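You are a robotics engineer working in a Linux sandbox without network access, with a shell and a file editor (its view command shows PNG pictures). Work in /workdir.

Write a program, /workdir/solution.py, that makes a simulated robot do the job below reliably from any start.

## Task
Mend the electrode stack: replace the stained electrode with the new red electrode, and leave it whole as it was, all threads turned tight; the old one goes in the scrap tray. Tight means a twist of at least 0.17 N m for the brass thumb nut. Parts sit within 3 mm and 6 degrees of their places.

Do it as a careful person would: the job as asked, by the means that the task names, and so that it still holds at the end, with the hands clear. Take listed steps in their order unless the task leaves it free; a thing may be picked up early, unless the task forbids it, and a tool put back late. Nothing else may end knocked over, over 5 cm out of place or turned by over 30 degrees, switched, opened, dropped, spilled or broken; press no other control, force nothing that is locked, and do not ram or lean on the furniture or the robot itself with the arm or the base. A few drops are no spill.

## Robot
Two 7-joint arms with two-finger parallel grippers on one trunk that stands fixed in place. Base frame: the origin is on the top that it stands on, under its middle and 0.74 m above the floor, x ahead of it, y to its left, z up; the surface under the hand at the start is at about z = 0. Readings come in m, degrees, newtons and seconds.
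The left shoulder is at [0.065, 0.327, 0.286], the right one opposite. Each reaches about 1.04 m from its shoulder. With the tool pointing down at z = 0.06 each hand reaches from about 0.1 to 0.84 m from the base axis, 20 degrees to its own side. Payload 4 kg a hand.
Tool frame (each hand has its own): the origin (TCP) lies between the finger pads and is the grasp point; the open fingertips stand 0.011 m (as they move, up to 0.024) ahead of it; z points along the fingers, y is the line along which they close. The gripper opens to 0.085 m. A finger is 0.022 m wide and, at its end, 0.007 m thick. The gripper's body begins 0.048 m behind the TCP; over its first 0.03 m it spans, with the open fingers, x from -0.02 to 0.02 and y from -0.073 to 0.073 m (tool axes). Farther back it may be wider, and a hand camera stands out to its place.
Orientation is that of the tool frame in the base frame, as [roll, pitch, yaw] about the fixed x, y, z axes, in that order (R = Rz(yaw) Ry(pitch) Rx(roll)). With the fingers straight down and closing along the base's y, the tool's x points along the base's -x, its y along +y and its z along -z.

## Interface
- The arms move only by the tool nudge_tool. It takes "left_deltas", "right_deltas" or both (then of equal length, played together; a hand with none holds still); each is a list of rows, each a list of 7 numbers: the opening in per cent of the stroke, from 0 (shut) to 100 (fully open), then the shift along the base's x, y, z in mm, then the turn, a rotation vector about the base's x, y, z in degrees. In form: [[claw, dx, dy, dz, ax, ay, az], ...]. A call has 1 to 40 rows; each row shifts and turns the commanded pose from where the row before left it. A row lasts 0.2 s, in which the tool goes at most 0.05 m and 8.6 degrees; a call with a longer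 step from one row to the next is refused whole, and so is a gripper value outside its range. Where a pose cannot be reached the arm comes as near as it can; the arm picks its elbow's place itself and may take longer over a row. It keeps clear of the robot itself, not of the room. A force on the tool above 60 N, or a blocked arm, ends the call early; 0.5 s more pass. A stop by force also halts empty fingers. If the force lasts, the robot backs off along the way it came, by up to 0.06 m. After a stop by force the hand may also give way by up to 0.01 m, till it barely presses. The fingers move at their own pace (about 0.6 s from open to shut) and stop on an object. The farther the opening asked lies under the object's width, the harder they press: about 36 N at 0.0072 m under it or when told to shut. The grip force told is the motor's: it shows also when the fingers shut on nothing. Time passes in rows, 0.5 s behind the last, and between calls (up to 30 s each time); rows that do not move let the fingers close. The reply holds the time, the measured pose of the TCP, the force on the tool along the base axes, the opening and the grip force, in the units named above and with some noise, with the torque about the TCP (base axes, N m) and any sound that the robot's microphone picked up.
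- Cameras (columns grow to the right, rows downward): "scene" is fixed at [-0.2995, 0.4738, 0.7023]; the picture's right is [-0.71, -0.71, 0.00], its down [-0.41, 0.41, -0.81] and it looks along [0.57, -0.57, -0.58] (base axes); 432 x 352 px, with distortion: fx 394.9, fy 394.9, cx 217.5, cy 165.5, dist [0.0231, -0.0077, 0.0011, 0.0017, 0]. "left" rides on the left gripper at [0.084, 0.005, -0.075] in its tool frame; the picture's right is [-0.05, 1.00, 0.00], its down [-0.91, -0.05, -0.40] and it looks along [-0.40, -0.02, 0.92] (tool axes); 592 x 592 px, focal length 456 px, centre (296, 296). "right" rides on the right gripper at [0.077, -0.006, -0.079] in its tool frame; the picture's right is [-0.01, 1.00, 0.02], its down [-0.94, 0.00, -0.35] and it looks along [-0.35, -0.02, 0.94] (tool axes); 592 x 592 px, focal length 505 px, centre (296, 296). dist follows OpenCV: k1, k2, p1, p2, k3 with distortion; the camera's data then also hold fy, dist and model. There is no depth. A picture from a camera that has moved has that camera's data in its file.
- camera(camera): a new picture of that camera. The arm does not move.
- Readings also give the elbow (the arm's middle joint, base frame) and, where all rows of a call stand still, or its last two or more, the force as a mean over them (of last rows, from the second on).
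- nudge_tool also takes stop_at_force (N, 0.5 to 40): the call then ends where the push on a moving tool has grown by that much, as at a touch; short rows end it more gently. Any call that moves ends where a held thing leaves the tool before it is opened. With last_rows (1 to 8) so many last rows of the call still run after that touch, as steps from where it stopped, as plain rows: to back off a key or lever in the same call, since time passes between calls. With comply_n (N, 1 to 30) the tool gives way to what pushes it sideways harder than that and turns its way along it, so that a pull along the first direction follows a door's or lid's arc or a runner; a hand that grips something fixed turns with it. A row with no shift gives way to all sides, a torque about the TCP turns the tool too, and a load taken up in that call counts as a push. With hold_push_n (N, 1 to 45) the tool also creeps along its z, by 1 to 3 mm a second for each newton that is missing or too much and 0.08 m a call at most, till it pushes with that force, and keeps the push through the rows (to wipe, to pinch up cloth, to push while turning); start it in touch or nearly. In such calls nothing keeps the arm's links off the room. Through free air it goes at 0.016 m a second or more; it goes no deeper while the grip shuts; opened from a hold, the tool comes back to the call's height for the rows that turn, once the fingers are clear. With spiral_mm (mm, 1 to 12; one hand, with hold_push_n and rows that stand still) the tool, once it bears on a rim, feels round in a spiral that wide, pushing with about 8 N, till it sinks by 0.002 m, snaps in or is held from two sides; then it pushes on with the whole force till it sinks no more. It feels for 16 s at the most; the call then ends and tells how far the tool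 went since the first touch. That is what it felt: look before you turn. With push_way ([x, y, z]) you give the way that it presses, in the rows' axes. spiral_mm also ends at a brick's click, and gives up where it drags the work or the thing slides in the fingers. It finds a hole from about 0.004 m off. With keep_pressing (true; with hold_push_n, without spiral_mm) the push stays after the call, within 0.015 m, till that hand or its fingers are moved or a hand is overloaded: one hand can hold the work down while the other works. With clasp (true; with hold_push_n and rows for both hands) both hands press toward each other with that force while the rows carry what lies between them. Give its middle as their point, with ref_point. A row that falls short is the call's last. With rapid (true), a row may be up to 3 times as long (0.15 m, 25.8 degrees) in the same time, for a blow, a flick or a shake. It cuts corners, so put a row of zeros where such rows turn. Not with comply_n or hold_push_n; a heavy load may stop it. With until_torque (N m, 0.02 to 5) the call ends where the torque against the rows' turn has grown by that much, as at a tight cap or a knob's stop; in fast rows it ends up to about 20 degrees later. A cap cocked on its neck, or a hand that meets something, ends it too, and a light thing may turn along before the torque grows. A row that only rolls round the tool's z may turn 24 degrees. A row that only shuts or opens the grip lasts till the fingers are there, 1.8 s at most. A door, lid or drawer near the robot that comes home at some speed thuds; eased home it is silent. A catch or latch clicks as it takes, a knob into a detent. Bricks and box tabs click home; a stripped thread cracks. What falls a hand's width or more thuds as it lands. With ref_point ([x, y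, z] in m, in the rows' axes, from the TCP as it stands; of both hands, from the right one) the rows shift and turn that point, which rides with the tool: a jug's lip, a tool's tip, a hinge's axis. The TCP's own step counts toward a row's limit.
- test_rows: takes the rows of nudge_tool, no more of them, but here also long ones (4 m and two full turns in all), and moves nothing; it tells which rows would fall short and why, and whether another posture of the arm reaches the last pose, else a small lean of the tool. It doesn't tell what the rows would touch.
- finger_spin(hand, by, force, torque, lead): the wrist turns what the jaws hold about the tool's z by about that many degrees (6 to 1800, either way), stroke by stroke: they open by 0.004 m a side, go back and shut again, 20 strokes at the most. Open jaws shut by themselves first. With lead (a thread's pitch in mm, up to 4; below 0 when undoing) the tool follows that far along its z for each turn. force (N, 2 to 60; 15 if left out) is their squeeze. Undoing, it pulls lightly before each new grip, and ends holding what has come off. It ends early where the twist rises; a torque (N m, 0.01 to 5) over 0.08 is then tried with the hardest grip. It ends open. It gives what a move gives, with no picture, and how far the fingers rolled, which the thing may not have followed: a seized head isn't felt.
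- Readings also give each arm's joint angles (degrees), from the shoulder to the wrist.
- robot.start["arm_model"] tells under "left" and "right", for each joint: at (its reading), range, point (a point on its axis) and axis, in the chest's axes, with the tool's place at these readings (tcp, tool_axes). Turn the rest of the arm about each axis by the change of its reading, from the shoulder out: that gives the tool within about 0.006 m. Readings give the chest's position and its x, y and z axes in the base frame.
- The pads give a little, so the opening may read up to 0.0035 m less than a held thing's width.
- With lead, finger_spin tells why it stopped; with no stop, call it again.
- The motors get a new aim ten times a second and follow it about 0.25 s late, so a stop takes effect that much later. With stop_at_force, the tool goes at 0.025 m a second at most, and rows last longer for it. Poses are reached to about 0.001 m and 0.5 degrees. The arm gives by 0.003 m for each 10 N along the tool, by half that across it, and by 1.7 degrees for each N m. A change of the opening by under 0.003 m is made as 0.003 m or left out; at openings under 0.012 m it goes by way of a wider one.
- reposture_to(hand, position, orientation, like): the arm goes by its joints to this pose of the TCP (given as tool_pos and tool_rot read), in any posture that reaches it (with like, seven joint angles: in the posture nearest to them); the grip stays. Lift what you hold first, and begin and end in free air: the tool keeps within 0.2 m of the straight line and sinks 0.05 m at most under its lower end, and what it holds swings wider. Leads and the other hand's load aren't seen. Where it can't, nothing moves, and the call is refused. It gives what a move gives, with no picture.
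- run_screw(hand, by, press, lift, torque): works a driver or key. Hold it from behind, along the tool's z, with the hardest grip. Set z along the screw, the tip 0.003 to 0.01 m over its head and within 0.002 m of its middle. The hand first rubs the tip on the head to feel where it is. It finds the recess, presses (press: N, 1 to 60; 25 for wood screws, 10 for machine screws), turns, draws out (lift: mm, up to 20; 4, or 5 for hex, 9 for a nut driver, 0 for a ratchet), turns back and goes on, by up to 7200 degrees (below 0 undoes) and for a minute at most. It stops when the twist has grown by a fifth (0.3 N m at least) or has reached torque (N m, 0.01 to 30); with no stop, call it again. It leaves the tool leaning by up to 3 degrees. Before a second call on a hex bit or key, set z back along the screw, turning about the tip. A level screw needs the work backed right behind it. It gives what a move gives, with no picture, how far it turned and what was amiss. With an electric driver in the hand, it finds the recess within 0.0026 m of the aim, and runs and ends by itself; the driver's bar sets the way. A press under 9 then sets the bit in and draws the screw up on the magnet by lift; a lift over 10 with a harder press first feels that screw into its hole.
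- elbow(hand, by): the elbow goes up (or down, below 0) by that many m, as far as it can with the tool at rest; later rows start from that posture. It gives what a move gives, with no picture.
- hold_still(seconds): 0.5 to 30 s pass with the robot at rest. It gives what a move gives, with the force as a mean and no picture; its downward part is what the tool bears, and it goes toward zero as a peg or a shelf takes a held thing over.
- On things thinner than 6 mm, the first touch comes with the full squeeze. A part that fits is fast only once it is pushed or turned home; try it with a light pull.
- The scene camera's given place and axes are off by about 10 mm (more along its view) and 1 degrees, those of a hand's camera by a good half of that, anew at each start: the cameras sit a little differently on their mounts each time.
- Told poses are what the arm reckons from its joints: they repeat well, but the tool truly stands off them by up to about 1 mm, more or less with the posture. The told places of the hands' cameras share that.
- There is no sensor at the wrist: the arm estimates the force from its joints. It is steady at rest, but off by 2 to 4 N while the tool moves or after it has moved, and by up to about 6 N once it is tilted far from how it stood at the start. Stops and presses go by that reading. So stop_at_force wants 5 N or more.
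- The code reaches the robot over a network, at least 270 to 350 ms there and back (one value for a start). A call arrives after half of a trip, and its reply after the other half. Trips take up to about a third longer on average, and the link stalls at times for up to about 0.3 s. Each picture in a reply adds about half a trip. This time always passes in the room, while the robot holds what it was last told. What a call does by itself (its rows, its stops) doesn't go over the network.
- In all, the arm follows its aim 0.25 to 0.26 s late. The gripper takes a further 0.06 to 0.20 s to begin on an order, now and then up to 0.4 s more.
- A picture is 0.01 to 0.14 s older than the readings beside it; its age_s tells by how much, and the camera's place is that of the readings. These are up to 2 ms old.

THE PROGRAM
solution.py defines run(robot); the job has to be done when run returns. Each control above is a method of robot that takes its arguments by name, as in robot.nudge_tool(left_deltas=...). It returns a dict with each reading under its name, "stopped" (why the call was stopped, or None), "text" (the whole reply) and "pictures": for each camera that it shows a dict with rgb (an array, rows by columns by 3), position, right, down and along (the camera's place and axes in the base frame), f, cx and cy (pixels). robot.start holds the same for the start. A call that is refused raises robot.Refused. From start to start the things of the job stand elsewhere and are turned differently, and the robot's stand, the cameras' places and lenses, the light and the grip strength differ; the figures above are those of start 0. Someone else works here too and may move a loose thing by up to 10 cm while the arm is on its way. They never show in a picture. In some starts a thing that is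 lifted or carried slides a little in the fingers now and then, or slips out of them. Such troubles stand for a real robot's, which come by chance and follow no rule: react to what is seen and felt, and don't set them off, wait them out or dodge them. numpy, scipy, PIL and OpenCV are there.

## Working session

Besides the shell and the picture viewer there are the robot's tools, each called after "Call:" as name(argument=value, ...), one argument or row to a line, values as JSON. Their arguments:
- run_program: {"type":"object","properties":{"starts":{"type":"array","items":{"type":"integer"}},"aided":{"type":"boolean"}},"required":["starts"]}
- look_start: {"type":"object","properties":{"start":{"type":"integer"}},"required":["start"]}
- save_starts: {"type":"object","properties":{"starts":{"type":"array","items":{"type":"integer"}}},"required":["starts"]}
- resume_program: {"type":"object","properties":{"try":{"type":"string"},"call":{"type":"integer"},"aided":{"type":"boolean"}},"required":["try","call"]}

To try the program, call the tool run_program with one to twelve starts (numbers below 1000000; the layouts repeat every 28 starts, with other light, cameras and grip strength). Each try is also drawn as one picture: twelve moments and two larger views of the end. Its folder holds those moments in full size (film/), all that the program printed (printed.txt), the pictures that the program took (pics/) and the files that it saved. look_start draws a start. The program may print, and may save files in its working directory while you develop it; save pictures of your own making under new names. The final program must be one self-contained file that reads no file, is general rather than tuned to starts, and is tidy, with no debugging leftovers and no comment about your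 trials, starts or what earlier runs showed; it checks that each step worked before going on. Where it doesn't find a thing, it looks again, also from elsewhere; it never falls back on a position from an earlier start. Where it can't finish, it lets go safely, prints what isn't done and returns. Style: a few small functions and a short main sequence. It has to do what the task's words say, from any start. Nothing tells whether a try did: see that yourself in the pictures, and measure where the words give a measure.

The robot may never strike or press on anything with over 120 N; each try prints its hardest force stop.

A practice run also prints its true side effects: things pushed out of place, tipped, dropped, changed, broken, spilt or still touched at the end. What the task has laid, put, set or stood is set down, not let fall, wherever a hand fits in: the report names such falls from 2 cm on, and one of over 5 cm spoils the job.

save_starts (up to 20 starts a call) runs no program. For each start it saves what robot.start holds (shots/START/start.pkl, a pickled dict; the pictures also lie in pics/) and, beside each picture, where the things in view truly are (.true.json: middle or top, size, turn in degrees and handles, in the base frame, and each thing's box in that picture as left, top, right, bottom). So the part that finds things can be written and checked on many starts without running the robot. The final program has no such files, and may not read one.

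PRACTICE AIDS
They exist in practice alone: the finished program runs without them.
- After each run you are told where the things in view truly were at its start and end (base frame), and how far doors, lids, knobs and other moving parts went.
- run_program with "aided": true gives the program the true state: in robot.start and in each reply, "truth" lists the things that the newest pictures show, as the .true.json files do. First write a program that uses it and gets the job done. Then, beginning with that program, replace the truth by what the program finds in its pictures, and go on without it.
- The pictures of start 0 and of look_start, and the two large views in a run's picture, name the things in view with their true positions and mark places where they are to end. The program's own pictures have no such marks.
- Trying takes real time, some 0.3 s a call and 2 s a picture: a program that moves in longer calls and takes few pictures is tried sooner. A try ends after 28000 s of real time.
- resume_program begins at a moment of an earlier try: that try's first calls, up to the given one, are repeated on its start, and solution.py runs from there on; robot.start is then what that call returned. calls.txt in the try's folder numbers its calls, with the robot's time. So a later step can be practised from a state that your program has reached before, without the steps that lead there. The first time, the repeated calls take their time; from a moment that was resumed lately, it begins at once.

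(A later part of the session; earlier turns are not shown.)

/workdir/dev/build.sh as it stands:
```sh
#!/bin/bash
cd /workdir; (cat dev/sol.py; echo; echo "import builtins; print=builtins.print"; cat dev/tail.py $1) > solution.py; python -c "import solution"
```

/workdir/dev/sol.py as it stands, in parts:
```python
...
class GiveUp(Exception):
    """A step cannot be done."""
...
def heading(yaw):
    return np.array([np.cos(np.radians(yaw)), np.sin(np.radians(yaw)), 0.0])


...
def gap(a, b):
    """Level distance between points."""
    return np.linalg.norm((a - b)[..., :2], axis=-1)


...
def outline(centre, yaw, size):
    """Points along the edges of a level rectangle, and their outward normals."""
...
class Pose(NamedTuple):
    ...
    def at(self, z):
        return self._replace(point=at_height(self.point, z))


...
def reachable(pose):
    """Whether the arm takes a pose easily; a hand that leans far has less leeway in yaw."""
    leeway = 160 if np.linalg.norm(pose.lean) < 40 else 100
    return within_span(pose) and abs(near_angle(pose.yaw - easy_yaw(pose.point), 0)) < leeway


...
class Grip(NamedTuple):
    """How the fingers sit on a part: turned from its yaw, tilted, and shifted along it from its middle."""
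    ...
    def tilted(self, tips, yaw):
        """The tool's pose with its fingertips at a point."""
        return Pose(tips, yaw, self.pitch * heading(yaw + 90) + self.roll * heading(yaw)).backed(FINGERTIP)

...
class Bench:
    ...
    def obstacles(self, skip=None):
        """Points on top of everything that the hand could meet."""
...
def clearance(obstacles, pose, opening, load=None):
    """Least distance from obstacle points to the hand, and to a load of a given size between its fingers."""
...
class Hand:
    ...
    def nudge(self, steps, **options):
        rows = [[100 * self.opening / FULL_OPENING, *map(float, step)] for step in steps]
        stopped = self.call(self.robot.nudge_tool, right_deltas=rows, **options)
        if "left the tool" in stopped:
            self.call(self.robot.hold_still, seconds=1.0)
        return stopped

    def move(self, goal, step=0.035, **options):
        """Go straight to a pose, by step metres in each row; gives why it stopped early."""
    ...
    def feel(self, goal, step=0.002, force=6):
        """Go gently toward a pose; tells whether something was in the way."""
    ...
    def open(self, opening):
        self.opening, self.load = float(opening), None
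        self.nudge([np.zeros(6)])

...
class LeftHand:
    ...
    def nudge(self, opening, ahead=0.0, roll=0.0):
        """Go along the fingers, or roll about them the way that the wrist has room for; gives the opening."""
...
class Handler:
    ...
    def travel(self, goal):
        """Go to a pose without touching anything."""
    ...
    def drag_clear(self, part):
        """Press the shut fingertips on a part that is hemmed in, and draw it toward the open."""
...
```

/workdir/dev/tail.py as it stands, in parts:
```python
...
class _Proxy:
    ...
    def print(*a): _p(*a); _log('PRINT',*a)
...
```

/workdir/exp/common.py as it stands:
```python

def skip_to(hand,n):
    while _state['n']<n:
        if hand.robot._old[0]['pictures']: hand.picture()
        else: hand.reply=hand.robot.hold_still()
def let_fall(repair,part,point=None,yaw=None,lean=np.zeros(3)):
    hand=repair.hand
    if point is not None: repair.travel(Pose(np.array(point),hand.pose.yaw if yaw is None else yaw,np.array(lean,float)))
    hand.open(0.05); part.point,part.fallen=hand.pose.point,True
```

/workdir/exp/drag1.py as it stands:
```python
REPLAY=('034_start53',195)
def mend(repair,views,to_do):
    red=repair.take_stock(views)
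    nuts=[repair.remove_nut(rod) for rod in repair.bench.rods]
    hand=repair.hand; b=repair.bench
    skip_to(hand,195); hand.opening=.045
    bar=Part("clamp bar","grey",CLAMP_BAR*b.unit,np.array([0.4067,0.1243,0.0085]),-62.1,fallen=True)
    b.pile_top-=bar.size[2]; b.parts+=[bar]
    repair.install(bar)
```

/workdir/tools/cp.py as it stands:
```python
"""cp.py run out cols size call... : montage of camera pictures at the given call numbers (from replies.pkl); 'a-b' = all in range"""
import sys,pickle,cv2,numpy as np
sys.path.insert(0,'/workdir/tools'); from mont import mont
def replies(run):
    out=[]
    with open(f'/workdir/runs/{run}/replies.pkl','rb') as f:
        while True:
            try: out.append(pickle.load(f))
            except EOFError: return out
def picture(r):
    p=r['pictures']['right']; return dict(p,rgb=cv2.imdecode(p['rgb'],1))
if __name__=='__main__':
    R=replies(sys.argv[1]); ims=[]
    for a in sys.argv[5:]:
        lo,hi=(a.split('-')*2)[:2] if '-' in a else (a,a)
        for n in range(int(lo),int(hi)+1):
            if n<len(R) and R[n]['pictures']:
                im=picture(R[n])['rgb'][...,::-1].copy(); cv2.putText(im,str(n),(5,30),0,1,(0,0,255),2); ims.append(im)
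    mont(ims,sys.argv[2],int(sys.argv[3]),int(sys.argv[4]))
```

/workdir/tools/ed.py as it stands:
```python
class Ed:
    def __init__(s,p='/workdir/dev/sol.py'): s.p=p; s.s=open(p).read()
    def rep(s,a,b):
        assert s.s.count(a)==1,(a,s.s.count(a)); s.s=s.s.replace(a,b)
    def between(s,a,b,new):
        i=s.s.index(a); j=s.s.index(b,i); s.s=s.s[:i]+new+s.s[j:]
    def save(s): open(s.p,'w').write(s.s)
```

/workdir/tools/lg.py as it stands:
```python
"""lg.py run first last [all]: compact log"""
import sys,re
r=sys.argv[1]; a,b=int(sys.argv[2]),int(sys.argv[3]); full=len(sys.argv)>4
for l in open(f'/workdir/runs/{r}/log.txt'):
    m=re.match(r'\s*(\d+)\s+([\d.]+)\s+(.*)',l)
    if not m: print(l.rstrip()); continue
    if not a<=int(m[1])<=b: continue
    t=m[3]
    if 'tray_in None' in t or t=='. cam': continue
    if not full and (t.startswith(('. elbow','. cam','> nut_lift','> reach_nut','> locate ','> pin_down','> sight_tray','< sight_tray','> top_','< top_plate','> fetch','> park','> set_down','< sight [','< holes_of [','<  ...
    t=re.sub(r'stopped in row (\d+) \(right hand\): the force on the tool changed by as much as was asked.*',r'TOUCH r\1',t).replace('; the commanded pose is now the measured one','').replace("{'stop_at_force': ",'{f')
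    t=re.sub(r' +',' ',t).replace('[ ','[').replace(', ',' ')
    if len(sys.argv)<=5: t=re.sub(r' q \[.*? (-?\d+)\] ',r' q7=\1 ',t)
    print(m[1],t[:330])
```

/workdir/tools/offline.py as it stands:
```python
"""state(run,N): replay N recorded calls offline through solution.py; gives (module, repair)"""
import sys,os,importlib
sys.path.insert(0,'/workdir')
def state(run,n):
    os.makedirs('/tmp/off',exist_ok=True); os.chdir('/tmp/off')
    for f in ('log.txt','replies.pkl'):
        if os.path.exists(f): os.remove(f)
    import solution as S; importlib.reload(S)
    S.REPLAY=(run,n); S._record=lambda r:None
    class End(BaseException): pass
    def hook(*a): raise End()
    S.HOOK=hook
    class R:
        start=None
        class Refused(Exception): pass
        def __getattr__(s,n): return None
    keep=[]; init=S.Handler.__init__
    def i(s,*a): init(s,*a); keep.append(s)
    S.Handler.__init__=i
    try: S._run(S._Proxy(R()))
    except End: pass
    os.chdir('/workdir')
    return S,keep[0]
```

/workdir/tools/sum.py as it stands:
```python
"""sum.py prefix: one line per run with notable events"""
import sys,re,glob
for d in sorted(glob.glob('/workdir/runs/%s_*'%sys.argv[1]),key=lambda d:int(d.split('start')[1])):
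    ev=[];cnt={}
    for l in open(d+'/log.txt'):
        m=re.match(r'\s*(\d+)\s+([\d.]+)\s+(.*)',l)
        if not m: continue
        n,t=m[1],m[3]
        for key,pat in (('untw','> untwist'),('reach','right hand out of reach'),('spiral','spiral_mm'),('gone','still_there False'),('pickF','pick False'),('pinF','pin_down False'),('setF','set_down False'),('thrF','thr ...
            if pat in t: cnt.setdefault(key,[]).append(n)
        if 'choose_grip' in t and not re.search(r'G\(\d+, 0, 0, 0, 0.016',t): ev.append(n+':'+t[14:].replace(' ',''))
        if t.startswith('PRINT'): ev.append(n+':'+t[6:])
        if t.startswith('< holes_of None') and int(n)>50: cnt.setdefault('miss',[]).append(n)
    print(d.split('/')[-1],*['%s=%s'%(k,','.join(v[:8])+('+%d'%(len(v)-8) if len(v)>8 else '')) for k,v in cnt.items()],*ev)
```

```bash
cd /workdir && python tools/lg.py 039_start53 195 202 all | cut -c1-200; cat > /tmp/o.py <<'EOF'
import sys; sys.path[:0]=['/workdir/tools']
from offline import state
import numpy as np, itertools
S,r=state('039_start53',199)
bar=[p for p in r.bench.parts if 'bar' in p.name][0]; print(bar)
ob=r.bench.obstacles(bar)
for pitch in (0,15,-15,30,-30):
    print(pitch,[ (round(1000*S.clearance(ob,S.Grip(pitch=pitch).tilted(bar.point,bar.yaw+t),0)),S.reachable(S.Grip(pitch=pitch).tilted(bar.point,bar.yaw+t))) for t in range(0,360,90)])
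b=r.bench; i,j=np.unravel_index(S.gap(b.cells,bar.point).argmin(),b.heights.shape)
print((b.heights[i-8:i+9,j-10:j+11]*100).round().astype(int))
EOF
python /tmp/o.py; python tools/cp.py 039_start53 /tmp/m.png 2 500 196-202
```

```text
195 > install <clamp bar [0.4067 0.1243 0.0085] -62.1 fallen>
195 > fetch <clamp bar [0.4067 0.1243 0.0085] -62.1 fallen>
195 > pick <clamp bar [0.4067 0.1243 0.0085] -62.1 fallen>
195 > locate <clamp bar [0.4067 0.1243 0.0085] -62.1 fallen>
195 > pin_down <clamp bar [0.4067 0.1243 0.0085] -62.1 fallen>
196 . nudge 7 [0.3513 0.1435 0.239 ] [-179.5 0.1 101.5] F [-1.1 -1.2 -0.2] w 0.0448 q7=30 e0.61
197 . nudge 1 [0.3523 0.1431 0.2198] [179.6 0.0 101.6] F [-0.4 -0.4 0.5] w 0.0448 q7=29 e0.61
198 < holes_of [[0.3908 0.1556 0.0084] [0.4243 0.0925 0.0084]]
199 . nudge 12 [0.4456 0.0799 0.2204] [-179.9 0.0 11.7] F [-0.3 -0.8 -0.3] w 0.0448 q7=-39 e0.62
200 < holes_of [[0.3909 0.1544 0.0084] [0.4245 0.0915 0.0084]]
200 < pin_down True <clamp bar [0.4076 0.1234 0.0074] -62.0 fallen>
200 < choose_grip None
200 > drag_clear <clamp bar [0.4076 0.1234 0.0074] -62.0 fallen>
200 ! drag_clear GiveUp('there is no room to take hold of the clamp bar')
200 ! pick GiveUp('there is no room to take hold of the clamp bar')
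200 ! fetch GiveUp('there is no room to take hold of the clamp bar')
200 ! install GiveUp('there is no room to take hold of the clamp bar')
200 PRINT Stopped: there is no room to take hold of the clamp bar. Not done: stained electrode to the scrap tray; stack rebuilt with the red electrode; both nuts tight.
200 > stand_clear
201 . nudge 1 [0.4458 0.0797 0.2205] [-180.0 -0.1 11.9] F [-0.4 -0.7 -0.2] w 0.0568 q7=-39 e0.62
202 . nudge 6 [0.4456 0.0805 0.329 ] [-180.0 -0.1 11.9] F [-0.3 -0.6 -0.6] w 0.0568 q7=-38 e0.62
202 PRINT calls 202 sim 715.8 cpu 3
Part(name='clamp bar', colour='grey', size=array([0.091 , 0.0283, 0.0116]), point=array([0.4075, 0.1241, 0.0084]), yaw=np.float64(-62.10232989239033), tilt=0.0, fallen=True)
0 [(-20, np.True_), (-6, np.True_), (-20, np.True_), (-28, np.True_)]
15 [(-18, np.True_), (-39, np.True_), (-18, np.True_), (-14, np.True_)]
-15 [(-18, np.True_), (-13, np.True_), (-18, np.True_), (-29, np.True_)]
30 [(-20, np.True_), (-44, np.False_), (-19, np.True_), (-4, np.True_)]
-30 [(-19, np.True_), (-27, np.True_), (-20, np.True_), (-43, np.False_)]
[[ 0  0  0  0  0  0  0  0  0  0  0  0  0  0  0  0  0  0  0  0  0]
 [ 0  0  0  0  0  0  0  0  0  0  0  0  0  0  0  0  0  0  0  0  0]
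 [ 0  0  0  0  0  0  0  0  0  0  0  0  0  0  0  0  0  0  0  0  0]
 [ 0  0  0  0  0  0  0  0  0  0  0  0  0  0  0  0  0  0  0  0  0]
 [ 0  0  0  0  0  0  0  0  0  0  0  0  0  0  0  0  0  0  0  0  0]
 [ 0  0  0  0  0  0  0  0  0  0  0  0  0  0  0  0  0  0  0  0  0]
 [ 0  0  0  0  0  0  0  0  0  0  0  0  0  0  0  0  0  0  0  0  0]
 [ 0  0  0  0  0  0  0  0  0  0  0  0  0  0  0  0  0  0  0  5  5]
 [ 0  0  0  0  0  0  0  0  0  0  0  0  0  0  0  0  0  5  5  6  8]
 [ 0  0  0  0  0  0  0  0  0  0  0  0  0  0  5  5  5  6  8  8 10]
 [ 0  0  0  0  0  0  0  0  0  0  0  0  5  5  6  8  8  8 10 11 12]
 [ 0  0  0  0  0  0  0  0  0  0  5  5  6  8  8 10 10 11 12 13 14]
 [ 0  0  0  0  0  0  0  0  5  5  6  8  8 10 11 12 13 13 14 15 16]
 [ 0  0  0  0  0  5  5  5  6  8  8 10 11 12 13 14 15 15 16 17 18]
 [ 0  0  0  5  5  6  8  8  8 10 11 12 13 14 15 16 17 18 18 19 20]
 [ 0  5  5  6  8  8 10 10 11 12 13 14 15 16 17 18 19 20 20 21 22]
 [ 5  6  8  8 10 11 12 13 13 14 15 16 17 18 19 20 21 22 23 24 24]]
```

View /tmp/m.png

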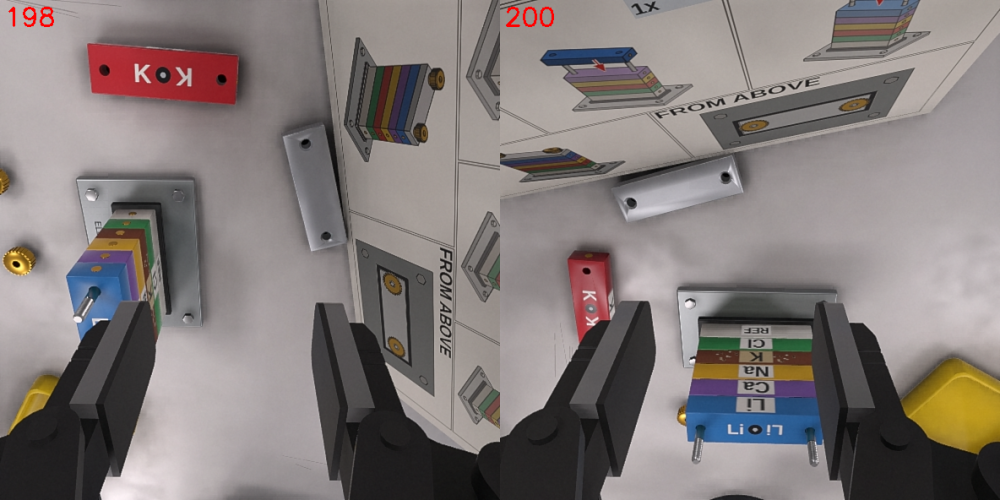

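```bash
cd /workdir && cat > /tmp/e4.py <<'EOF'
import sys; sys.path.insert(0,'/workdir/tools')
from ed import Ed
e=Ed()
e.between('    def drag_clear','    def still_there','''    def drag_clear(self, part):
        """Press the shut fingertips on a part that is hemmed in, and draw it toward the open."""
        hand, obstacles = self.hand, self.bench.obstacles(part)
        poses = [Grip(pitch=pitch).tilted(part.point, part.yaw + turn)
                 for pitch, turn in itertools.product(range(-24, 25, 8), range(0, 360, 90))]
        pose = max(filter(reachable, poses), key=lambda pose: clearance(obstacles, pose, 0), default=None)
        if pose is None or clearance(obstacles, pose.at(pose.point[2] + 0.04), 0) < 0:
            raise GiveUp(f"there is no room to take hold of the {part.name}")
        edge, _ = outline(part.point, part.yaw, part.size)
        walls = obstacles[obstacles[:, 2] > part.point[2] - 0.8 * part.size[2], None]
        way = max((heading(angle) for angle in range(0, 360, 15)), key=lambda way: gap(walls, edge + 0.03 * way).min())
        hand.open(0)
        self.travel(pose.at(pose.point[2] + 0.04))
        if hand.feel(pose.at(pose.point[2] - 0.01)) and hand.height < pose.point[2] + 0.012:
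            hand.nudge([[*3 * way, 0, 0, 0]] * 10, hold_push_n=8, push_way=[0, 0, -1])
        hand.move(hand.pose.at(pose.point[2] + 0.04), 0.015)
        part.point, part.fallen = part.point + 0.03 * way, True

''')
e.save()
EOF
python /tmp/e4.py; dev/build.sh "exp/common.py exp/drag1.py"
```

```text
(no output)
```

Call:
resume_program(
  try="runs/034_start53",
  call=195,
  aided=true,
)

```text
start 53: the program ran to its end; ended at 826 s after 62 calls; force stops 0; side effects: ion li was dropped, not set down; picture: runs/040_start53/film.png
truly, at the start (base frame, m): white electrode middle [0.292, 0.041, 0.019], turned -79.0 degrees; green electrode middle [0.292, 0.041, 0.035], turned -79.0 degrees; red electrode middle [0.293, 0.179, 0.005], turned -173.0 degrees; yellow electrode middle [0.292, 0.041, 0.065], turned -79.0 degrees; purple electrode middle [0.292, 0.041, 0.08], turned -79.0 degrees; blue electrode middle [0.292, 0.041, 0.095], turned -79.0 degrees; clamp bar middle [0.292, 0.041, 0.109], turned -79.0 degrees; brass thumb nut middle [0.285, 0.076, 0.121], turned -79.0 degrees; brass thumb nut middle [0.299, 0.006, 0.122], turned 105.0 degrees; stained electrode middle [0.292, 0.041, 0.05], turned -79.0 degrees; scrap tray inside top [0.235, -0.174, 0.001], turned -109.0 degrees; leaflet middle [0.499, 0.199, 0.13], turned -66.0 degrees; scrap tray middle [0.235, -0.174, 0.009], turned -109.0 degrees; spares case middle [0.559, -0.356, 0.022], turned -95.0 degrees; service case middle [0.311, 0.559, 0.034], turned -83.0 degrees
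truly, at the end (base frame, m): white electrode middle [0.292, 0.041, 0.019], turned -79.0 degrees; green electrode middle [0.292, 0.041, 0.035], turned -79.0 degrees; red electrode middle [0.293, 0.179, 0.005], turned -173.0 degrees; yellow electrode middle [0.292, 0.041, 0.065], turned -79.0 degrees; purple electrode middle [0.292, 0.041, 0.08], turned -79.0 degrees; blue electrode middle [0.292, 0.042, 0.095], turned -79.0 degrees; clamp bar middle [0.292, 0.041, 0.108], turned -79.0 degrees; brass thumb nut middle [0.196, 0.021, 0.005], turned -100.0 degrees; brass thumb nut middle [0.18, 0.084, 0.005], turned -93.0 degrees; stained electrode middle [0.292, 0.041, 0.05], turned -79.0 degrees; scrap tray inside top [0.235, -0.174, 0.001], turned -109.0 degrees; leaflet middle [0.499, 0.199, 0.13], turned -66.0 degrees; scrap tray middle [0.235, -0.174, 0.009], turned -109.0 degrees
calls 257 sim 826.2 cpu 4
```

```bash
cd /workdir && python tools/lg.py 040_start53 200 260 all | grep -v "> \(pick\|locate\|pin_down\)" | cut -c1-220
```

```text
200 < holes_of [[0.3908 0.1544 0.0084] [0.4244 0.0915 0.0084]]
200 < pin_down True <clamp bar [0.4075 0.1234 0.0074] -62.0 fallen>
200 < choose_grip None
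200 > drag_clear <clamp bar [0.4075 0.1234 0.0074] -62.0 fallen>
201 . nudge 1 [0.445 0.081 0.2208] [-180.0 -0.2 11.6] F [-0.6 -0.6 -0.2] w 0.0 q7=-39 e0.62
202 . nudge 6 [0.3995 0.1196 0.2207] [179.8 -24.0 28.1] F [0.2 -1.0 0.4] w 0.0 q7=-47 e0.66
203 . nudge 5 [0.3988 0.1187 0.0674] [179.8 -23.9 28.0] F [-0.7 -0.8 1.1] w 0.0 q7=-60 e0.61
204 . nudge 25 {f6} [0.3994 0.1189 0.0349] [-179.9 -24.3 27.9] F [0.4 -0.9 0.1] w 0.0 q7=-62 e0.59 TOUCH r20
205 . nudge 17 {f6} [0.3995 0.1188 0.0349] [-179.9 -24.3 27.9] F [0.2 -1.1 -0.1] w 0.0 q7=-62 e0.59 TOUCH r6
206 . nudge 10 {'hold_push_n': 8 'push_way': [0 0 -1]} [0.38 0.1076 0.0348] [-179.4 -23.6 27.3] F [11.3 6.6 6.6] w 0.0 q7=-63 e0.59
207 . nudge 3 [0.3729 0.1033 0.063 ] [-179.6 -23.9 28.0] F [-0.3 -0.4 -1.2] w 0.0 q7=-62 e0.61
207 < pick False
208 . nudge 7 [0.3732 0.1034 0.3006] [-179.6 -23.9 28.0] F [-0.9 -0.3 -1.2] w 0.0 q7=-43 e0.69
209 . nudge 13 [0.4192 0.1753 0.2996] [179.7 -0.1 101.6] F [0.1 -1.8 0.5] w 0.0 q7=41 e0.57
210 < holes_of [[0.3718 0.1436 0.0084] [0.4048 0.0803 0.0084]]
211 . nudge 3 [0.3257 0.126 0.2998] [179.7 0.2 101.6] F [0.6 1.0 0.2] w 0.0 q7=32 e0.64
212 . nudge 3 [0.3274 0.1277 0.2197] [-179.7 -0.1 101.6] F [0.1 -0.7 1.1] w 0.0 q7=31 e0.63
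213 < holes_of [[0.3712 0.1445 0.0084] [0.4041 0.0808 0.0084]]
213 < pin_down True <clamp bar [0.3882 0.1118 0.007 ] -62.6 fallen>
213 < choose_grip G(0 12 14 0.015 0.016)
214 . nudge 1 [0.3273 0.1276 0.2202] [-179.7 -0.1 101.6] F [0.0 -0.7 0.8] w 0.0444 q7=31 e0.63
215 . nudge 5 [0.3867 0.0788 0.2205] [165.8 -12.0 119.0] F [-0.6 -0.8 0.4] w 0.0444 q7=57 e0.67
216 . nudge 5 [0.3863 0.0783 0.0694] [166.0 -12.0 119.0] F [-0.4 -0.6 1.1] w 0.0444 q7=50 e0.61
217 . nudge 12 {f6} [0.3932 0.0921 0.0275] [165.8 -11.7 118.6] F [0.5 -1.0 2.4] w 0.0444 q7=48 e0.59
218 . nudge 1 [0.3932 0.0921 0.028 ] [165.7 -11.7 118.6] F [0.5 -0.9 2.6] w 0.0293 q7=48 e0.59
219 . nudge 3 [0.3861 0.0784 0.0695] [165.9 -12.0 118.9] F [0.4 -1.1 -1.0] w 0.0293 q7=50 e0.61
219 < pick True
219 > park <clamp bar [0.3882 0.1118 0.007 ] -62.6 fallen>
219 < free_spot [[0.404 -0.012 0.0084] -78.2957]
219 > set_down <clamp bar [0.3882 0.1118 0.007 ] -62.6 fallen> [0.404 -0.012 0.0084] -78.2957
220 . nudge 1 [0.3859 0.0775 0.0845] [165.8 -11.9 118.9] F [0.7 -1.4 -1.9] w 0.0293 q7=50 e0.62
221 . nudge 4 [0.4084 -0.0308 0.0848] [-180.0 -12.3 101.8] F [2.2 -0.1 0.1] w 0.0293 q7=56 e0.62
222 . nudge 1 [0.4086 -0.0312 0.0641] [-179.8 -11.8 101.8] F [0.7 -1.2 1.8] w 0.0293 q7=55 e0.61
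223 . nudge 26 {f6} [0.4087 -0.0306 0.0317] [179.8 -11.8 101.5] F [0.5 -2.4 2.8] w 0.0293 q7=54 e0.59 TOUCH r19
224 . nudge 20 {f6} [0.4083 -0.031 0.0316] [179.6 -11.8 101.6] F [0.6 -2.3 2.2] w 0.0293 q7=54 e0.59 TOUCH r5
225 . nudge 1 [0.4085 -0.0309 0.0316] [179.5 -11.8 101.6] F [0.6 -2.4 1.7] w 0.0405 q7=54 e0.59
226 . nudge 3 [0.4074 -0.032 0.0645] [179.9 -12.1 101.5] F [0.9 -1.2 0.1] w 0.0405 q7=55 e0.61
226 < set_down True
227 . nudge 5 [0.4076 -0.0322 0.2204] [179.9 -12.1 101.5] F [0.5 -1.4 0.5] w 0.0405 q7=58 e0.67
228 . nudge 3 [0.447 0.027 0.2192] [-179.5 0.1 101.7] F [-0.6 -1.2 -0.5] w 0.0405 q7=46 e0.62
229 < holes_of [[0.3963 0.0236 0.0084] [0.4133 -0.0457 0.0084]]
230 . nudge 3 [0.3491 0.0058 0.2206] [179.6 -0.2 101.8] F [0.7 -0.2 -0.3] w 0.0405 q7=39 e0.66
231 < holes_of [[0.396 0.0247 0.0084] [0.4129 -0.0447 0.0084]]
231 < pin_down True <clamp bar [0.4047 -0.0107 0.0081] -76.2>
231 < choose_grip G(0 0 0 0 0.016)
232 . nudge 1 [0.3491 0.0058 0.2206] [179.8 -0.2 101.8] F [0.7 -0.2 -0.3] w 0.0444 q7=39 e0.67
233 . nudge 2 [0.4054 -0.0104 0.2208] [-179.8 0.1 103.6] F [-0.5 0.1 -1.4] w 0.0444 q7=47 e0.65
234 . nudge 5 [0.4037 -0.0107 0.067 ] [179.9 0.0 104.1] F [0.5 -1.7 1.1] w 0.0444 q7=41 e0.60
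235 . nudge 1 [0.4053 -0.0106 0.0674] [179.9 -0.1 103.6] F [0.2 -1.5 0.9] w 0.0444 q7=40 e0.60
236 < still_there True
237 . nudge 12 {f6} [0.4046 -0.0112 0.0235] [179.9 0.0 103.6] F [0.3 -1.0 1.2] w 0.0444 q7=38 e0.58
238 < still_there True
239 . nudge 1 [0.4043 -0.011 0.0239] [-179.7 0.3 103.6] F [0.8 -1.5 2.0] w 0.0284 q7=38 e0.58
240 . nudge 3 [0.4042 -0.0102 0.0668] [179.9 -0.1 103.6] F [0.1 -1.0 -0.8] w 0.0284 q7=40 e0.60
240 < pick True
240 > thread_on <clamp bar [0.4047 -0.0107 0.0081] -76.2> [0.2916 0.0409 0.1278] 0.1141
241 . nudge 4 [0.4045 -0.0105 0.1813] [179.8 -0.2 103.7] F [-0.3 -0.4 -1.0] w 0.0284 q7=46 e0.64
242 . nudge 4 [0.2911 0.0407 0.1806] [-180.0 -0.2 101.8] F [1.7 -2.5 -0.7] w 0.0284 q7=28 e0.66
243 . nudge 1 [0.2916 0.0418 0.1651] [-179.9 0.4 101.9] F [0.3 -2.1 0.2] w 0.0284 q7=27 e0.65
244 . nudge 1 [0.2925 0.0405 0.1662] [-179.9 -0.3 101.8] F [0.2 -1.2 -0.7] w 0.0284 q7=28 e0.65
245 . nudge 1 [0.2908 0.0406 0.1658] [179.7 0.1 101.3] F [0.6 -0.6 -0.9] w 0.0284 q7=27 e0.65
246 . nudge 9 {f6} [0.2913 0.0409 0.1491] [179.7 0.1 101.3] F [-0.2 -1.1 0.0] w 0.0284 q7=26 e0.65
247 . nudge 2 {f6} [0.2912 0.0409 0.14 ] [179.8 0.1 101.3] F [0.6 -0.7 0.2] w 0.0284 q7=26 e0.65
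248 . nudge 8 {f6} [0.2917 0.041 0.1386] [179.8 0.0 101.3] F [0.5 -0.5 -0.7] w 0.0284 q7=26 e0.65 TOUCH r4
249 . nudge 3 {'hold_push_n': 5 'spiral_mm': 4} [0.2925 0.0412 0.1291] [-179.3 0.2 101.4] F [-1.9 0.7 2.2] w 0.0284 q7=26 e0.64 the right tool went since the first touch: [0.0011 0.0002 0.0]
250 . nudge 3 {f6} [0.2925 0.0412 0.1291] [-179.3 0.2 101.3] F [-1.8 0.8 -0.1] w 0.0284 q7=26 e0.64 TOUCH r3
250 < thread_on True
251 . nudge 1 [0.2935 0.0404 0.129 ] [-179.3 0.2 101.3] F [-0.4 -0.4 -0.4] w 0.0448 q7=26 e0.64
252 . nudge 2 [0.2936 0.0402 0.1661] [-179.4 0.2 101.3] F [0.6 0.7 -1.5] w 0.0448 q7=28 e0.65
252 > top_colour
253 . nudge 1 [0.2932 0.0402 0.1778] [-179.4 0.2 101.3] F [0.5 0.6 -1.8] w 0.0448 q7=28 e0.65
254 . nudge 1 [0.2923 0.0408 0.1772] [180.0 0.2 101.8] F [0.6 0.7 -1.3] w 0.0448 q7=28 e0.66
255 . cam TRUE clamp bar [0.292 0.041 0.108] y-79.0 t180 z[0.103 0.114];
255 < top_colour grey
255 > stand_clear
256 . nudge 1 [0.2922 0.0408 0.1774] [180.0 0.2 101.8] F [0.5 0.7 -1.4] w 0.0568 q7=28 e0.66
257 . nudge 8 [0.2917 0.0406 0.3306] [179.9 0.1 101.8] F [-0.3 -0.9 -1.2] w 0.0568 q7=33 e0.68
257 PRINT calls 257 sim 826.2 cpu 4
```

```bash
cd /workdir && cp dev/sol.py dev/sol_v3.py && dev/build.sh
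```

```text
(no output)
```

Call:
run_program(
  starts=[56,57,58,59,60,61,62,63,64,65],
  aided=true,
)

```text
start 56: the program ran to its end; ended at 1582 s after 441 calls; force stops 0; side effects: none; picture: runs/041_start56/film.png
truly, at the start (base frame, m): white electrode middle [0.321, 0.058, 0.022], turned -98.0 degrees; green electrode middle [0.321, 0.058, 0.039], turned -98.0 degrees; red electrode middle [0.211, 0.174, 0.008], turned -178.0 degrees; yellow electrode middle [0.321, 0.058, 0.07], turned -98.0 degrees; purple electrode middle [0.321, 0.058, 0.086], turned -98.0 degrees; blue electrode middle [0.321, 0.058, 0.102], turned -98.0 degrees; clamp bar middle [0.321, 0.058, 0.115], turned -98.0 degrees; brass thumb nut middle [0.326, 0.095, 0.129], turned -98.0 degrees; brass thumb nut middle [0.316, 0.021, 0.129], turned -98.0 degrees; stained electrode middle [0.321, 0.058, 0.055], turned -98.0 degrees; scrap tray inside top [0.117, -0.111, 0.004], turned -118.0 degrees; leaflet middle [0.53, 0.024, 0.132], turned -78.0 degrees; service case middle [0.556, 0.51, 0.034], turned -98.0 degrees
truly, at the end (base frame, m): white electrode middle [0.321, 0.058, 0.022], turned -98.0 degrees; green electrode middle [0.321, 0.058, 0.039], turned -98.0 degrees; red electrode middle [0.321, 0.058, 0.055], turned -98.0 degrees; yellow electrode middle [0.321, 0.059, 0.07], turned -99.0 degrees; purple electrode middle [0.321, 0.058, 0.086], turned -98.0 degrees; blue electrode middle [0.321, 0.059, 0.102], turned -98.0 degrees; clamp bar middle [0.321, 0.058, 0.115], turned -98.0 degrees; brass thumb nut middle [0.326, 0.095, 0.128], turned -167.0 degrees; brass thumb nut middle [0.316, 0.021, 0.129], turned 58.0 degrees; stained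 electrode middle [0.118, -0.108, 0.012], turned -119.0 degrees; scrap tray inside top [0.117, -0.11, 0.004], turned -118.0 degrees; leaflet middle [0.53, 0.024, 0.132], turned -78.0 degrees; scrap tray middle [0.117, -0.11, 0.012], turned -118.0 degrees
calls 441 sim 1582.2 cpu 9

start 57: the program ran to its end; ended at 1523 s after 451 calls; force stops 0; side effects: none; picture: runs/041_start57/film.png
truly, at the start (base frame, m): white electrode middle [0.266, -0.195, 0.016], turned -92.0 degrees; green electrode middle [0.266, -0.195, 0.032], turned -92.0 degrees; yellow electrode middle [0.266, -0.195, 0.061], turned -92.0 degrees; purple electrode middle [0.266, -0.195, 0.076], turned -92.0 degrees; blue electrode middle [0.266, -0.195, 0.091], turned -92.0 degrees; clamp bar middle [0.266, -0.195, 0.104], turned -92.0 degrees; brass thumb nut middle [0.267, -0.159, 0.117], turned -92.0 degrees; brass thumb nut middle [0.264, -0.23, 0.118], turned -43.0 degrees; stained electrode middle [0.266, -0.195, 0.047], turned -92.0 degrees; scrap tray inside top [0.255, -0.401, -0.002], turned -120.0 degrees; leaflet middle [0.507, -0.223, 0.127], turned -102.0 degrees; scrap tray middle [0.255, -0.401, 0.006], turned -120.0 degrees; spares case middle [0.485, -0.685, 0.02], turned -99.0 degrees
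truly, at the end (base frame, m): white electrode middle [0.266, -0.195, 0.016], turned -92.0 degrees; green electrode middle [0.266, -0.195, 0.032], turned -92.0 degrees; red electrode middle [0.266, -0.194, 0.047], turned 88.0 degrees; yellow electrode middle [0.265, -0.194, 0.061], turned -92.0 degrees; purple electrode middle [0.266, -0.194, 0.076], turned -91.0 degrees; blue electrode middle [0.265, -0.195, 0.091], turned -92.0 degrees; clamp bar middle [0.266, -0.195, 0.104], turned -92.0 degrees; brass thumb nut middle [0.267, -0.159, 0.117], turned -50.0 degrees; brass thumb nut middle [0.264, -0.23, 0.117], turned 167.0 degrees; stained electrode middle [0.255, -0.401, 0.005], turned -120.0 degrees; scrap tray inside top [0.256, -0.401, -0.002], turned -120.0 degrees; leaflet middle [0.507, -0.223, 0.127], turned -102.0 degrees; scrap tray middle [0.256, -0.401, 0.006], turned -120.0 degrees
calls 451 sim 1522.9 cpu 9

start 58: the program ran to its end; ended at 1511 s after 443 calls; force stops 0; side effects: none; picture: runs/041_start58/film.png
truly, at the start (base frame, m): white electrode middle [0.289, 0.007, 0.018], turned -83.0 degrees; green electrode middle [0.289, 0.007, 0.035], turned -83.0 degrees; red electrode middle [0.221, 0.151, 0.004], turned -119.0 degrees; yellow electrode middle [0.289, 0.007, 0.066], turned -83.0 degrees; purple electrode middle [0.289, 0.007, 0.082], turned -83.0 degrees; blue electrode middle [0.289, 0.007, 0.097], turned -83.0 degrees; clamp bar middle [0.289, 0.007, 0.111], turned -83.0 degrees; brass thumb nut middle [0.285, 0.044, 0.124], turned 172.0 degrees; brass thumb nut middle [0.294, -0.03, 0.125], turned -48.0 degrees; stained electrode middle [0.289, 0.007, 0.05], turned -83.0 degrees; scrap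 tray inside top [0.168, -0.125, 0.0], turned -127.0 degrees; leaflet middle [0.505, -0.012, 0.128], turned -87.0 degrees; spares case middle [0.485, -0.473, 0.078], turned -90.0 degrees; scrap tray middle [0.168, -0.125, 0.008], turned -127.0 degrees
truly, at the end (base frame, m): white electrode middle [0.289, 0.007, 0.018], turned -84.0 degrees; green electrode middle [0.289, 0.007, 0.035], turned -84.0 degrees; red electrode middle [0.289, 0.008, 0.05], turned -83.0 degrees; yellow electrode middle [0.289, 0.007, 0.066], turned -83.0 degrees; purple electrode middle [0.289, 0.008, 0.081], turned -83.0 degrees; blue electrode middle [0.29, 0.007, 0.097], turned -83.0 degrees; clamp bar middle [0.29, 0.008, 0.111], turned -83.0 degrees; brass thumb nut middle [0.285, 0.044, 0.124], turned 131.0 degrees; brass thumb nut middle [0.294, -0.03, 0.124], turned 127.0 degrees; stained electrode middle [0.17, -0.124, 0.008], turned -127.0 degrees; scrap tray inside top [0.168, -0.125, 0.0], turned -127.0 degrees; leaflet middle [0.505, -0.012, 0.128], turned -87.0 degrees; scrap tray middle [0.168, -0.125, 0.008], turned -127.0 degrees
calls 443 sim 1510.9 cpu 9

start 59: the program ran to its end; ended at 1488 s after 453 calls; force stops 0; side effects: none; picture: runs/041_start59/film.png
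truly, at the start (base frame, m): white electrode middle [0.32, 0.002, 0.018], turned -77.0 degrees; green electrode middle [0.32, 0.002, 0.035], turned -77.0 degrees; red electrode middle [0.185, 0.056, 0.004], turned 133.0 degrees; yellow electrode middle [0.32, 0.002, 0.065], turned -77.0 degrees; purple electrode middle [0.32, 0.002, 0.081], turned -77.0 degrees; blue electrode middle [0.32, 0.002, 0.096], turned -77.0 degrees; clamp bar middle [0.32, 0.002, 0.109], turned -77.0 degrees; brass thumb nut middle [0.312, 0.038, 0.122], turned -77.0 degrees; brass thumb nut middle [0.329, -0.033, 0.124], turned 32.0 degrees; stained electrode middle [0.32, 0.002, 0.05], turned -77.0 degrees; scrap tray inside top [0.31, -0.223, 0.0], turned -115.0 degrees; leaflet middle [0.575, -0.003, 0.129], turned -80.0 degrees; spares case middle [0.596, -0.385, 0.022], turned -101.0 degrees; scrap tray middle [0.31, -0.223, 0.008], turned -115.0 degrees; service case middle [0.376, 0.482, 0.032], turned -94.0 degrees
truly, at the end (base frame, m): white electrode middle [0.32, 0.002, 0.018], turned -77.0 degrees; green electrode middle [0.32, 0.002, 0.035], turned -77.0 degrees; red electrode middle [0.321, 0.003, 0.05], turned 104.0 degrees; yellow electrode middle [0.321, 0.003, 0.065], turned -77.0 degrees; purple electrode middle [0.321, 0.002, 0.081], turned -77.0 degrees; blue electrode middle [0.321, 0.002, 0.096], turned -77.0 degrees; clamp bar middle [0.321, 0.003, 0.109], turned -77.0 degrees; brass thumb nut middle [0.312, 0.038, 0.122], turned 27.0 degrees; brass thumb nut middle [0.329, -0.033, 0.122], turned -160.0 degrees; stained electrode middle [0.31, -0.224, 0.008], turned -115.0 degrees; scrap tray inside top [0.31, -0.223, 0.0], turned -115.0 degrees; leaflet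 middle [0.575, -0.003, 0.129], turned -80.0 degrees; scrap tray middle [0.31, -0.223, 0.008], turned -115.0 degrees
calls 453 sim 1488.3 cpu 9

start 60: the program ran to its end; ended at 1516 s after 441 calls; force stops 0; side effects: none; picture: runs/041_start60/film.png
truly, at the start (base frame, m): white electrode middle [0.244, 0.033, 0.022], turned -88.0 degrees; green electrode middle [0.244, 0.033, 0.038], turned -88.0 degrees; red electrode middle [0.257, 0.157, 0.007], turned 180.0 degrees; yellow electrode middle [0.244, 0.033, 0.069], turned -88.0 degrees; purple electrode middle [0.244, 0.033, 0.084], turned -88.0 degrees; blue electrode middle [0.244, 0.033, 0.099], turned -88.0 degrees; clamp bar middle [0.244, 0.033, 0.113], turned -88.0 degrees; brass thumb nut middle [0.243, 0.07, 0.125], turned -88.0 degrees; brass thumb nut middle [0.246, -0.003, 0.126], turned -61.0 degrees; stained electrode middle [0.244, 0.033, 0.053], turned -88.0 degrees; scrap tray inside top [0.108, -0.159, 0.003], turned -70.0 degrees; leaflet middle [0.483, -0.055, 0.132], turned -103.0 degrees; spares case middle [0.398, -0.403, 0.023], turned -93.0 degrees; scrap tray middle [0.108, -0.159, 0.012], turned -70.0 degrees
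truly, at the end (base frame, m): white electrode middle [0.244, 0.033, 0.021], turned -88.0 degrees; green electrode middle [0.244, 0.033, 0.037], turned -88.0 degrees; red electrode middle [0.244, 0.034, 0.053], turned 93.0 degrees; yellow electrode middle [0.245, 0.034, 0.068], turned -88.0 degrees; purple electrode middle [0.244, 0.033, 0.083], turned -87.0 degrees; blue electrode middle [0.245, 0.034, 0.098], turned -88.0 degrees; clamp bar middle [0.244, 0.033, 0.112], turned -88.0 degrees; brass thumb nut middle [0.243, 0.07, 0.125], turned -85.0 degrees; brass thumb nut middle [0.246, -0.003, 0.125], turned -154.0 degrees; stained electrode middle [0.109, -0.16, 0.011], turned -67.0 degrees; scrap tray inside top [0.108, -0.159, 0.003], turned -70.0 degrees; leaflet middle [0.483, -0.055, 0.132], turned -103.0 degrees; scrap tray middle [0.108, -0.159, 0.012], turned -70.0 degrees
calls 441 sim 1515.5 cpu 9

start 61: the program ran to its end; ended at 1564 s after 444 calls; force stops 0; side effects: none; picture: runs/041_start61/film.png
truly, at the start (base frame, m): white electrode middle [0.297, -0.09, 0.021], turned -82.0 degrees; green electrode middle [0.297, -0.09, 0.038], turned -82.0 degrees; red electrode middle [0.338, 0.171, 0.006], turned -96.0 degrees; yellow electrode middle [0.297, -0.09, 0.07], turned -82.0 degrees; purple electrode middle [0.297, -0.09, 0.085], turned -82.0 degrees; blue electrode middle [0.297, -0.09, 0.101], turned -82.0 degrees; clamp bar middle [0.297, -0.09, 0.115], turned -82.0 degrees; brass thumb nut middle [0.291, -0.052, 0.128], turned -82.0 degrees; brass thumb nut middle [0.302, -0.127, 0.128], turned -82.0 degrees; stained electrode middle [0.297, -0.09, 0.054], turned -82.0 degrees; scrap tray inside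 top [0.222, -0.263, 0.002], turned -107.0 degrees; leaflet middle [0.554, -0.16, 0.131], turned -90.0 degrees; scrap tray middle [0.222, -0.263, 0.011], turned -107.0 degrees
truly, at the end (base frame, m): white electrode middle [0.297, -0.089, 0.021], turned -82.0 degrees; green electrode middle [0.297, -0.089, 0.037], turned -82.0 degrees; red electrode middle [0.297, -0.09, 0.053], turned -82.0 degrees; yellow electrode middle [0.297, -0.089, 0.069], turned -82.0 degrees; purple electrode middle [0.297, -0.089, 0.085], turned -82.0 degrees; blue electrode middle [0.297, -0.089, 0.101], turned -82.0 degrees; clamp bar middle [0.296, -0.09, 0.114], turned -82.0 degrees; brass thumb nut middle [0.291, -0.052, 0.128], turned 40.0 degrees; brass thumb nut middle [0.302, -0.127, 0.128], turned -14.0 degrees; stained electrode middle [0.223, -0.262, 0.01], turned -110.0 degrees; scrap tray inside top [0.222, -0.262, 0.002], turned -107.0 degrees; leaflet middle [0.554, -0.16, 0.131], turned -90.0 degrees; scrap tray middle [0.222, -0.262, 0.011], turned -107.0 degrees
calls 444 sim 1563.8 cpu 9

start 62: the program ran to its end; ended at 1326 s after 438 calls; force stops 0; side effects: none; picture: runs/041_start62/film.png
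truly, at the start (base frame, m): white electrode middle [0.328, 0.027, 0.022], turned -101.0 degrees; green electrode middle [0.328, 0.027, 0.04], turned -101.0 degrees; red electrode middle [0.276, 0.13, 0.006], turned -147.0 degrees; yellow electrode middle [0.328, 0.027, 0.075], turned -101.0 degrees; purple electrode middle [0.328, 0.027, 0.092], turned -101.0 degrees; blue electrode middle [0.328, 0.027, 0.109], turned -101.0 degrees; clamp bar middle [0.328, 0.027, 0.124], turned -101.0 degrees; brass thumb nut middle [0.336, 0.067, 0.138], turned -101.0 degrees; brass thumb nut middle [0.32, -0.013, 0.139], turned 92.0 degrees; stained electrode middle [0.328, 0.027, 0.058], turned -101.0 degrees; leaflet middle [0.612, -0.002, 0.13], turned -102.0 degrees; scrap tray middle [0.264, -0.13, 0.011], turned -108.0 degrees
truly, at the end (base frame, m): white electrode middle [0.328, 0.027, 0.022], turned -101.0 degrees; green electrode middle [0.328, 0.027, 0.04], turned -101.0 degrees; red electrode middle [0.328, 0.027, 0.058], turned -101.0 degrees; yellow electrode middle [0.328, 0.028, 0.075], turned -101.0 degrees; purple electrode middle [0.328, 0.028, 0.092], turned -101.0 degrees; blue electrode middle [0.328, 0.027, 0.109], turned -101.0 degrees; clamp bar middle [0.328, 0.027, 0.124], turned -101.0 degrees; brass thumb nut middle [0.336, 0.067, 0.138], turned 57.0 degrees; brass thumb nut middle [0.32, -0.013, 0.138], turned 164.0 degrees; stained electrode middle [0.263, -0.13, 0.01], turned -108.0 degrees; scrap tray inside top [0.264, -0.13, 0.002], turned -108.0 degrees; scrap tray middle [0.264, -0.13, 0.011], turned -108.0 degrees; leaflet middle [0.612, -0.002, 0.13], turned -102.0 degrees
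calls 438 sim 1325.6 cpu 9

start 63: the program ran to its end; ended at 1617 s after 452 calls; force stops 0; side effects: none; picture: runs/041_start63/film.png
truly, at the start (base frame, m): white electrode middle [0.323, -0.045, 0.021], turned -85.0 degrees; green electrode middle [0.323, -0.045, 0.038], turned -85.0 degrees; red electrode middle [0.301, 0.089, 0.005], turned -37.0 degrees; yellow electrode middle [0.323, -0.045, 0.071], turned -85.0 degrees; purple electrode middle [0.323, -0.045, 0.088], turned -85.0 degrees; blue electrode middle [0.323, -0.045, 0.104], turned -85.0 degrees; clamp bar middle [0.323, -0.045, 0.118], turned -85.0 degrees; brass thumb nut middle [0.32, -0.006, 0.132], turned -85.0 degrees; brass thumb nut middle [0.327, -0.084, 0.132], turned -85.0 degrees; stained electrode middle [0.323, -0.045, 0.055], turned -85.0 degrees; scrap tray inside top [0.267, -0.241, 0.001], turned -114.0 degrees; leaflet middle [0.532, 0.035, 0.13], turned -69.0 degrees; spares case middle [0.533, -0.468, 0.022], turned -47.0 degrees; scrap tray middle [0.267, -0.241, 0.01], turned -114.0 degrees
truly, at the end (base frame, m): white electrode middle [0.324, -0.045, 0.021], turned -85.0 degrees; green electrode middle [0.324, -0.045, 0.038], turned -85.0 degrees; red electrode middle [0.324, -0.045, 0.055], turned -85.0 degrees; yellow electrode middle [0.324, -0.045, 0.071], turned -85.0 degrees; purple electrode middle [0.323, -0.045, 0.088], turned -85.0 degrees; blue electrode middle [0.324, -0.045, 0.104], turned -85.0 degrees; clamp bar middle [0.324, -0.045, 0.118], turned -85.0 degrees; brass thumb nut middle [0.32, -0.006, 0.132], turned 27.0 degrees; brass thumb nut middle [0.327, -0.084, 0.132], turned 136.0 degrees; stained electrode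 middle [0.265, -0.243, 0.01], turned -114.0 degrees; scrap tray inside top [0.267, -0.24, 0.001], turned -114.0 degrees; leaflet middle [0.532, 0.035, 0.13], turned -69.0 degrees; scrap tray middle [0.267, -0.24, 0.01], turned -114.0 degrees
calls 452 sim 1616.8 cpu 9

start 64: the program ran to its end; ended at 1877 s after 505 calls; force stops 0; side effects: none; picture: runs/041_start64/film.png
truly, at the start (base frame, m): white electrode middle [0.27, 0.033, 0.023], turned -75.0 degrees; green electrode middle [0.27, 0.033, 0.041], turned -75.0 degrees; red electrode middle [0.227, 0.187, 0.007], turned 92.0 degrees; yellow electrode middle [0.27, 0.033, 0.076], turned -75.0 degrees; purple electrode middle [0.27, 0.033, 0.093], turned -75.0 degrees; blue electrode middle [0.27, 0.033, 0.11], turned -75.0 degrees; clamp bar middle [0.27, 0.033, 0.125], turned -75.0 degrees; brass thumb nut middle [0.26, 0.073, 0.14], turned -75.0 degrees; brass thumb nut middle [0.28, -0.007, 0.14], turned -75.0 degrees; stained electrode middle [0.27, 0.033, 0.059], turned -75.0 degrees; scrap tray inside top [0.211, -0.21, 0.003], turned -72.0 degrees; leaflet middle [0.504, 0.055, 0.131], turned -57.0 degrees; scrap tray middle [0.211, -0.21, 0.012], turned -72.0 degrees
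truly, at the end (base frame, m): white electrode middle [0.27, 0.033, 0.023], turned -75.0 degrees; green electrode middle [0.27, 0.033, 0.041], turned -75.0 degrees; red electrode middle [0.27, 0.034, 0.058], turned 105.0 degrees; yellow electrode middle [0.27, 0.033, 0.075], turned -75.0 degrees; purple electrode middle [0.27, 0.033, 0.093], turned -75.0 degrees; blue electrode middle [0.27, 0.033, 0.11], turned -75.0 degrees; clamp bar middle [0.27, 0.033, 0.125], turned -75.0 degrees; brass thumb nut middle [0.26, 0.073, 0.14], turned 3.0 degrees; brass thumb nut middle [0.28, -0.007, 0.14], turned -180.0 degrees; stained electrode middle [0.212, -0.21, 0.011], turned -72.0 degrees; scrap tray inside top [0.211, -0.21, 0.003], turned -72.0 degrees; leaflet middle [0.504, 0.055, 0.131], turned -57.0 degrees; scrap tray middle [0.211, -0.21, 0.012], turned -72.0 degrees
calls 505 sim 1877.1 cpu 11

start 65: the program ran to its end; ended at 1389 s after 430 calls; force stops 0; side effects: none; picture: runs/041_start65/film.png
truly, at the start (base frame, m): white electrode middle [0.251, -0.005, 0.02], turned -95.0 degrees; green electrode middle [0.251, -0.005, 0.037], turned -95.0 degrees; red electrode middle [0.202, 0.173, 0.004], turned 179.0 degrees; yellow electrode middle [0.251, -0.005, 0.07], turned -95.0 degrees; purple electrode middle [0.251, -0.005, 0.087], turned -95.0 degrees; blue electrode middle [0.251, -0.005, 0.104], turned -95.0 degrees; clamp bar middle [0.251, -0.005, 0.118], turned -95.0 degrees; brass thumb nut middle [0.255, 0.034, 0.133], turned 164.0 degrees; brass thumb nut middle [0.247, -0.045, 0.132], turned -95.0 degrees; stained electrode middle [0.251, -0.005, 0.054], turned -95.0 degrees; leaflet middle [0.477, 0.038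, 0.129], turned -96.0 degrees
truly, at the end (base frame, m): white electrode middle [0.251, -0.005, 0.02], turned -95.0 degrees; green electrode middle [0.251, -0.005, 0.037], turned -95.0 degrees; red electrode middle [0.251, -0.005, 0.054], turned -95.0 degrees; yellow electrode middle [0.251, -0.005, 0.07], turned -95.0 degrees; purple electrode middle [0.251, -0.006, 0.087], turned 84.0 degrees; blue electrode middle [0.252, -0.006, 0.103], turned -95.0 degrees; clamp bar middle [0.251, -0.005, 0.118], turned -95.0 degrees; brass thumb nut middle [0.255, 0.034, 0.132], turned 18.0 degrees; brass thumb nut middle [0.247, -0.045, 0.132], turned -128.0 degrees; stained electrode middle [0.092, -0.15, 0.008], turned 106.0 degrees; scrap tray inside top [0.091, -0.152, 0.0], turned -78.0 degrees; leaflet middle [0.477, 0.038, 0.129], turned -96.0 degrees; scrap tray middle [0.091, -0.152, 0.009], turned -78.0 degrees
calls 430 sim 1389.2 cpu 10
```

```bash
cd /workdir; python tools/sum.py 041
```

```text
041_start56 untw=2 441:calls 441 sim 1582.2 cpu 9
041_start57 untw=2,53,63,91,206,365,408 reach=92,366 spiral=226 451:calls 451 sim 1522.9 cpu 9
041_start58 untw=2 spiral=218 443:calls 443 sim 1510.9 cpu 9
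041_start59 untw=2 gone=259 pickF=260 453:calls 453 sim 1488.3 cpu 9
041_start60 untw=2 441:calls 441 sim 1515.5 cpu 9
041_start61 untw=2,402 hard=359 lowT=366 reach=403 444:calls 444 sim 1563.8 cpu 9
041_start62 untw=2 spiral=283 196:G(180,0,0,0.015,0.008) 438:calls 438 sim 1325.6 cpu 9
041_start63 untw=2 gone=284 pickF=285 spiral=305 452:calls 452 sim 1616.8 cpu 9
041_start64 untw=2,283 hard=100 gone=262 pickF=263 268:G(0,12,14,-0.015,0.008) 505:calls 505 sim 1877.1 cpu 11
041_start65 untw=2 gone=225 pickF=226 reach=228 430:calls 430 sim 1389.2 cpu 10
```

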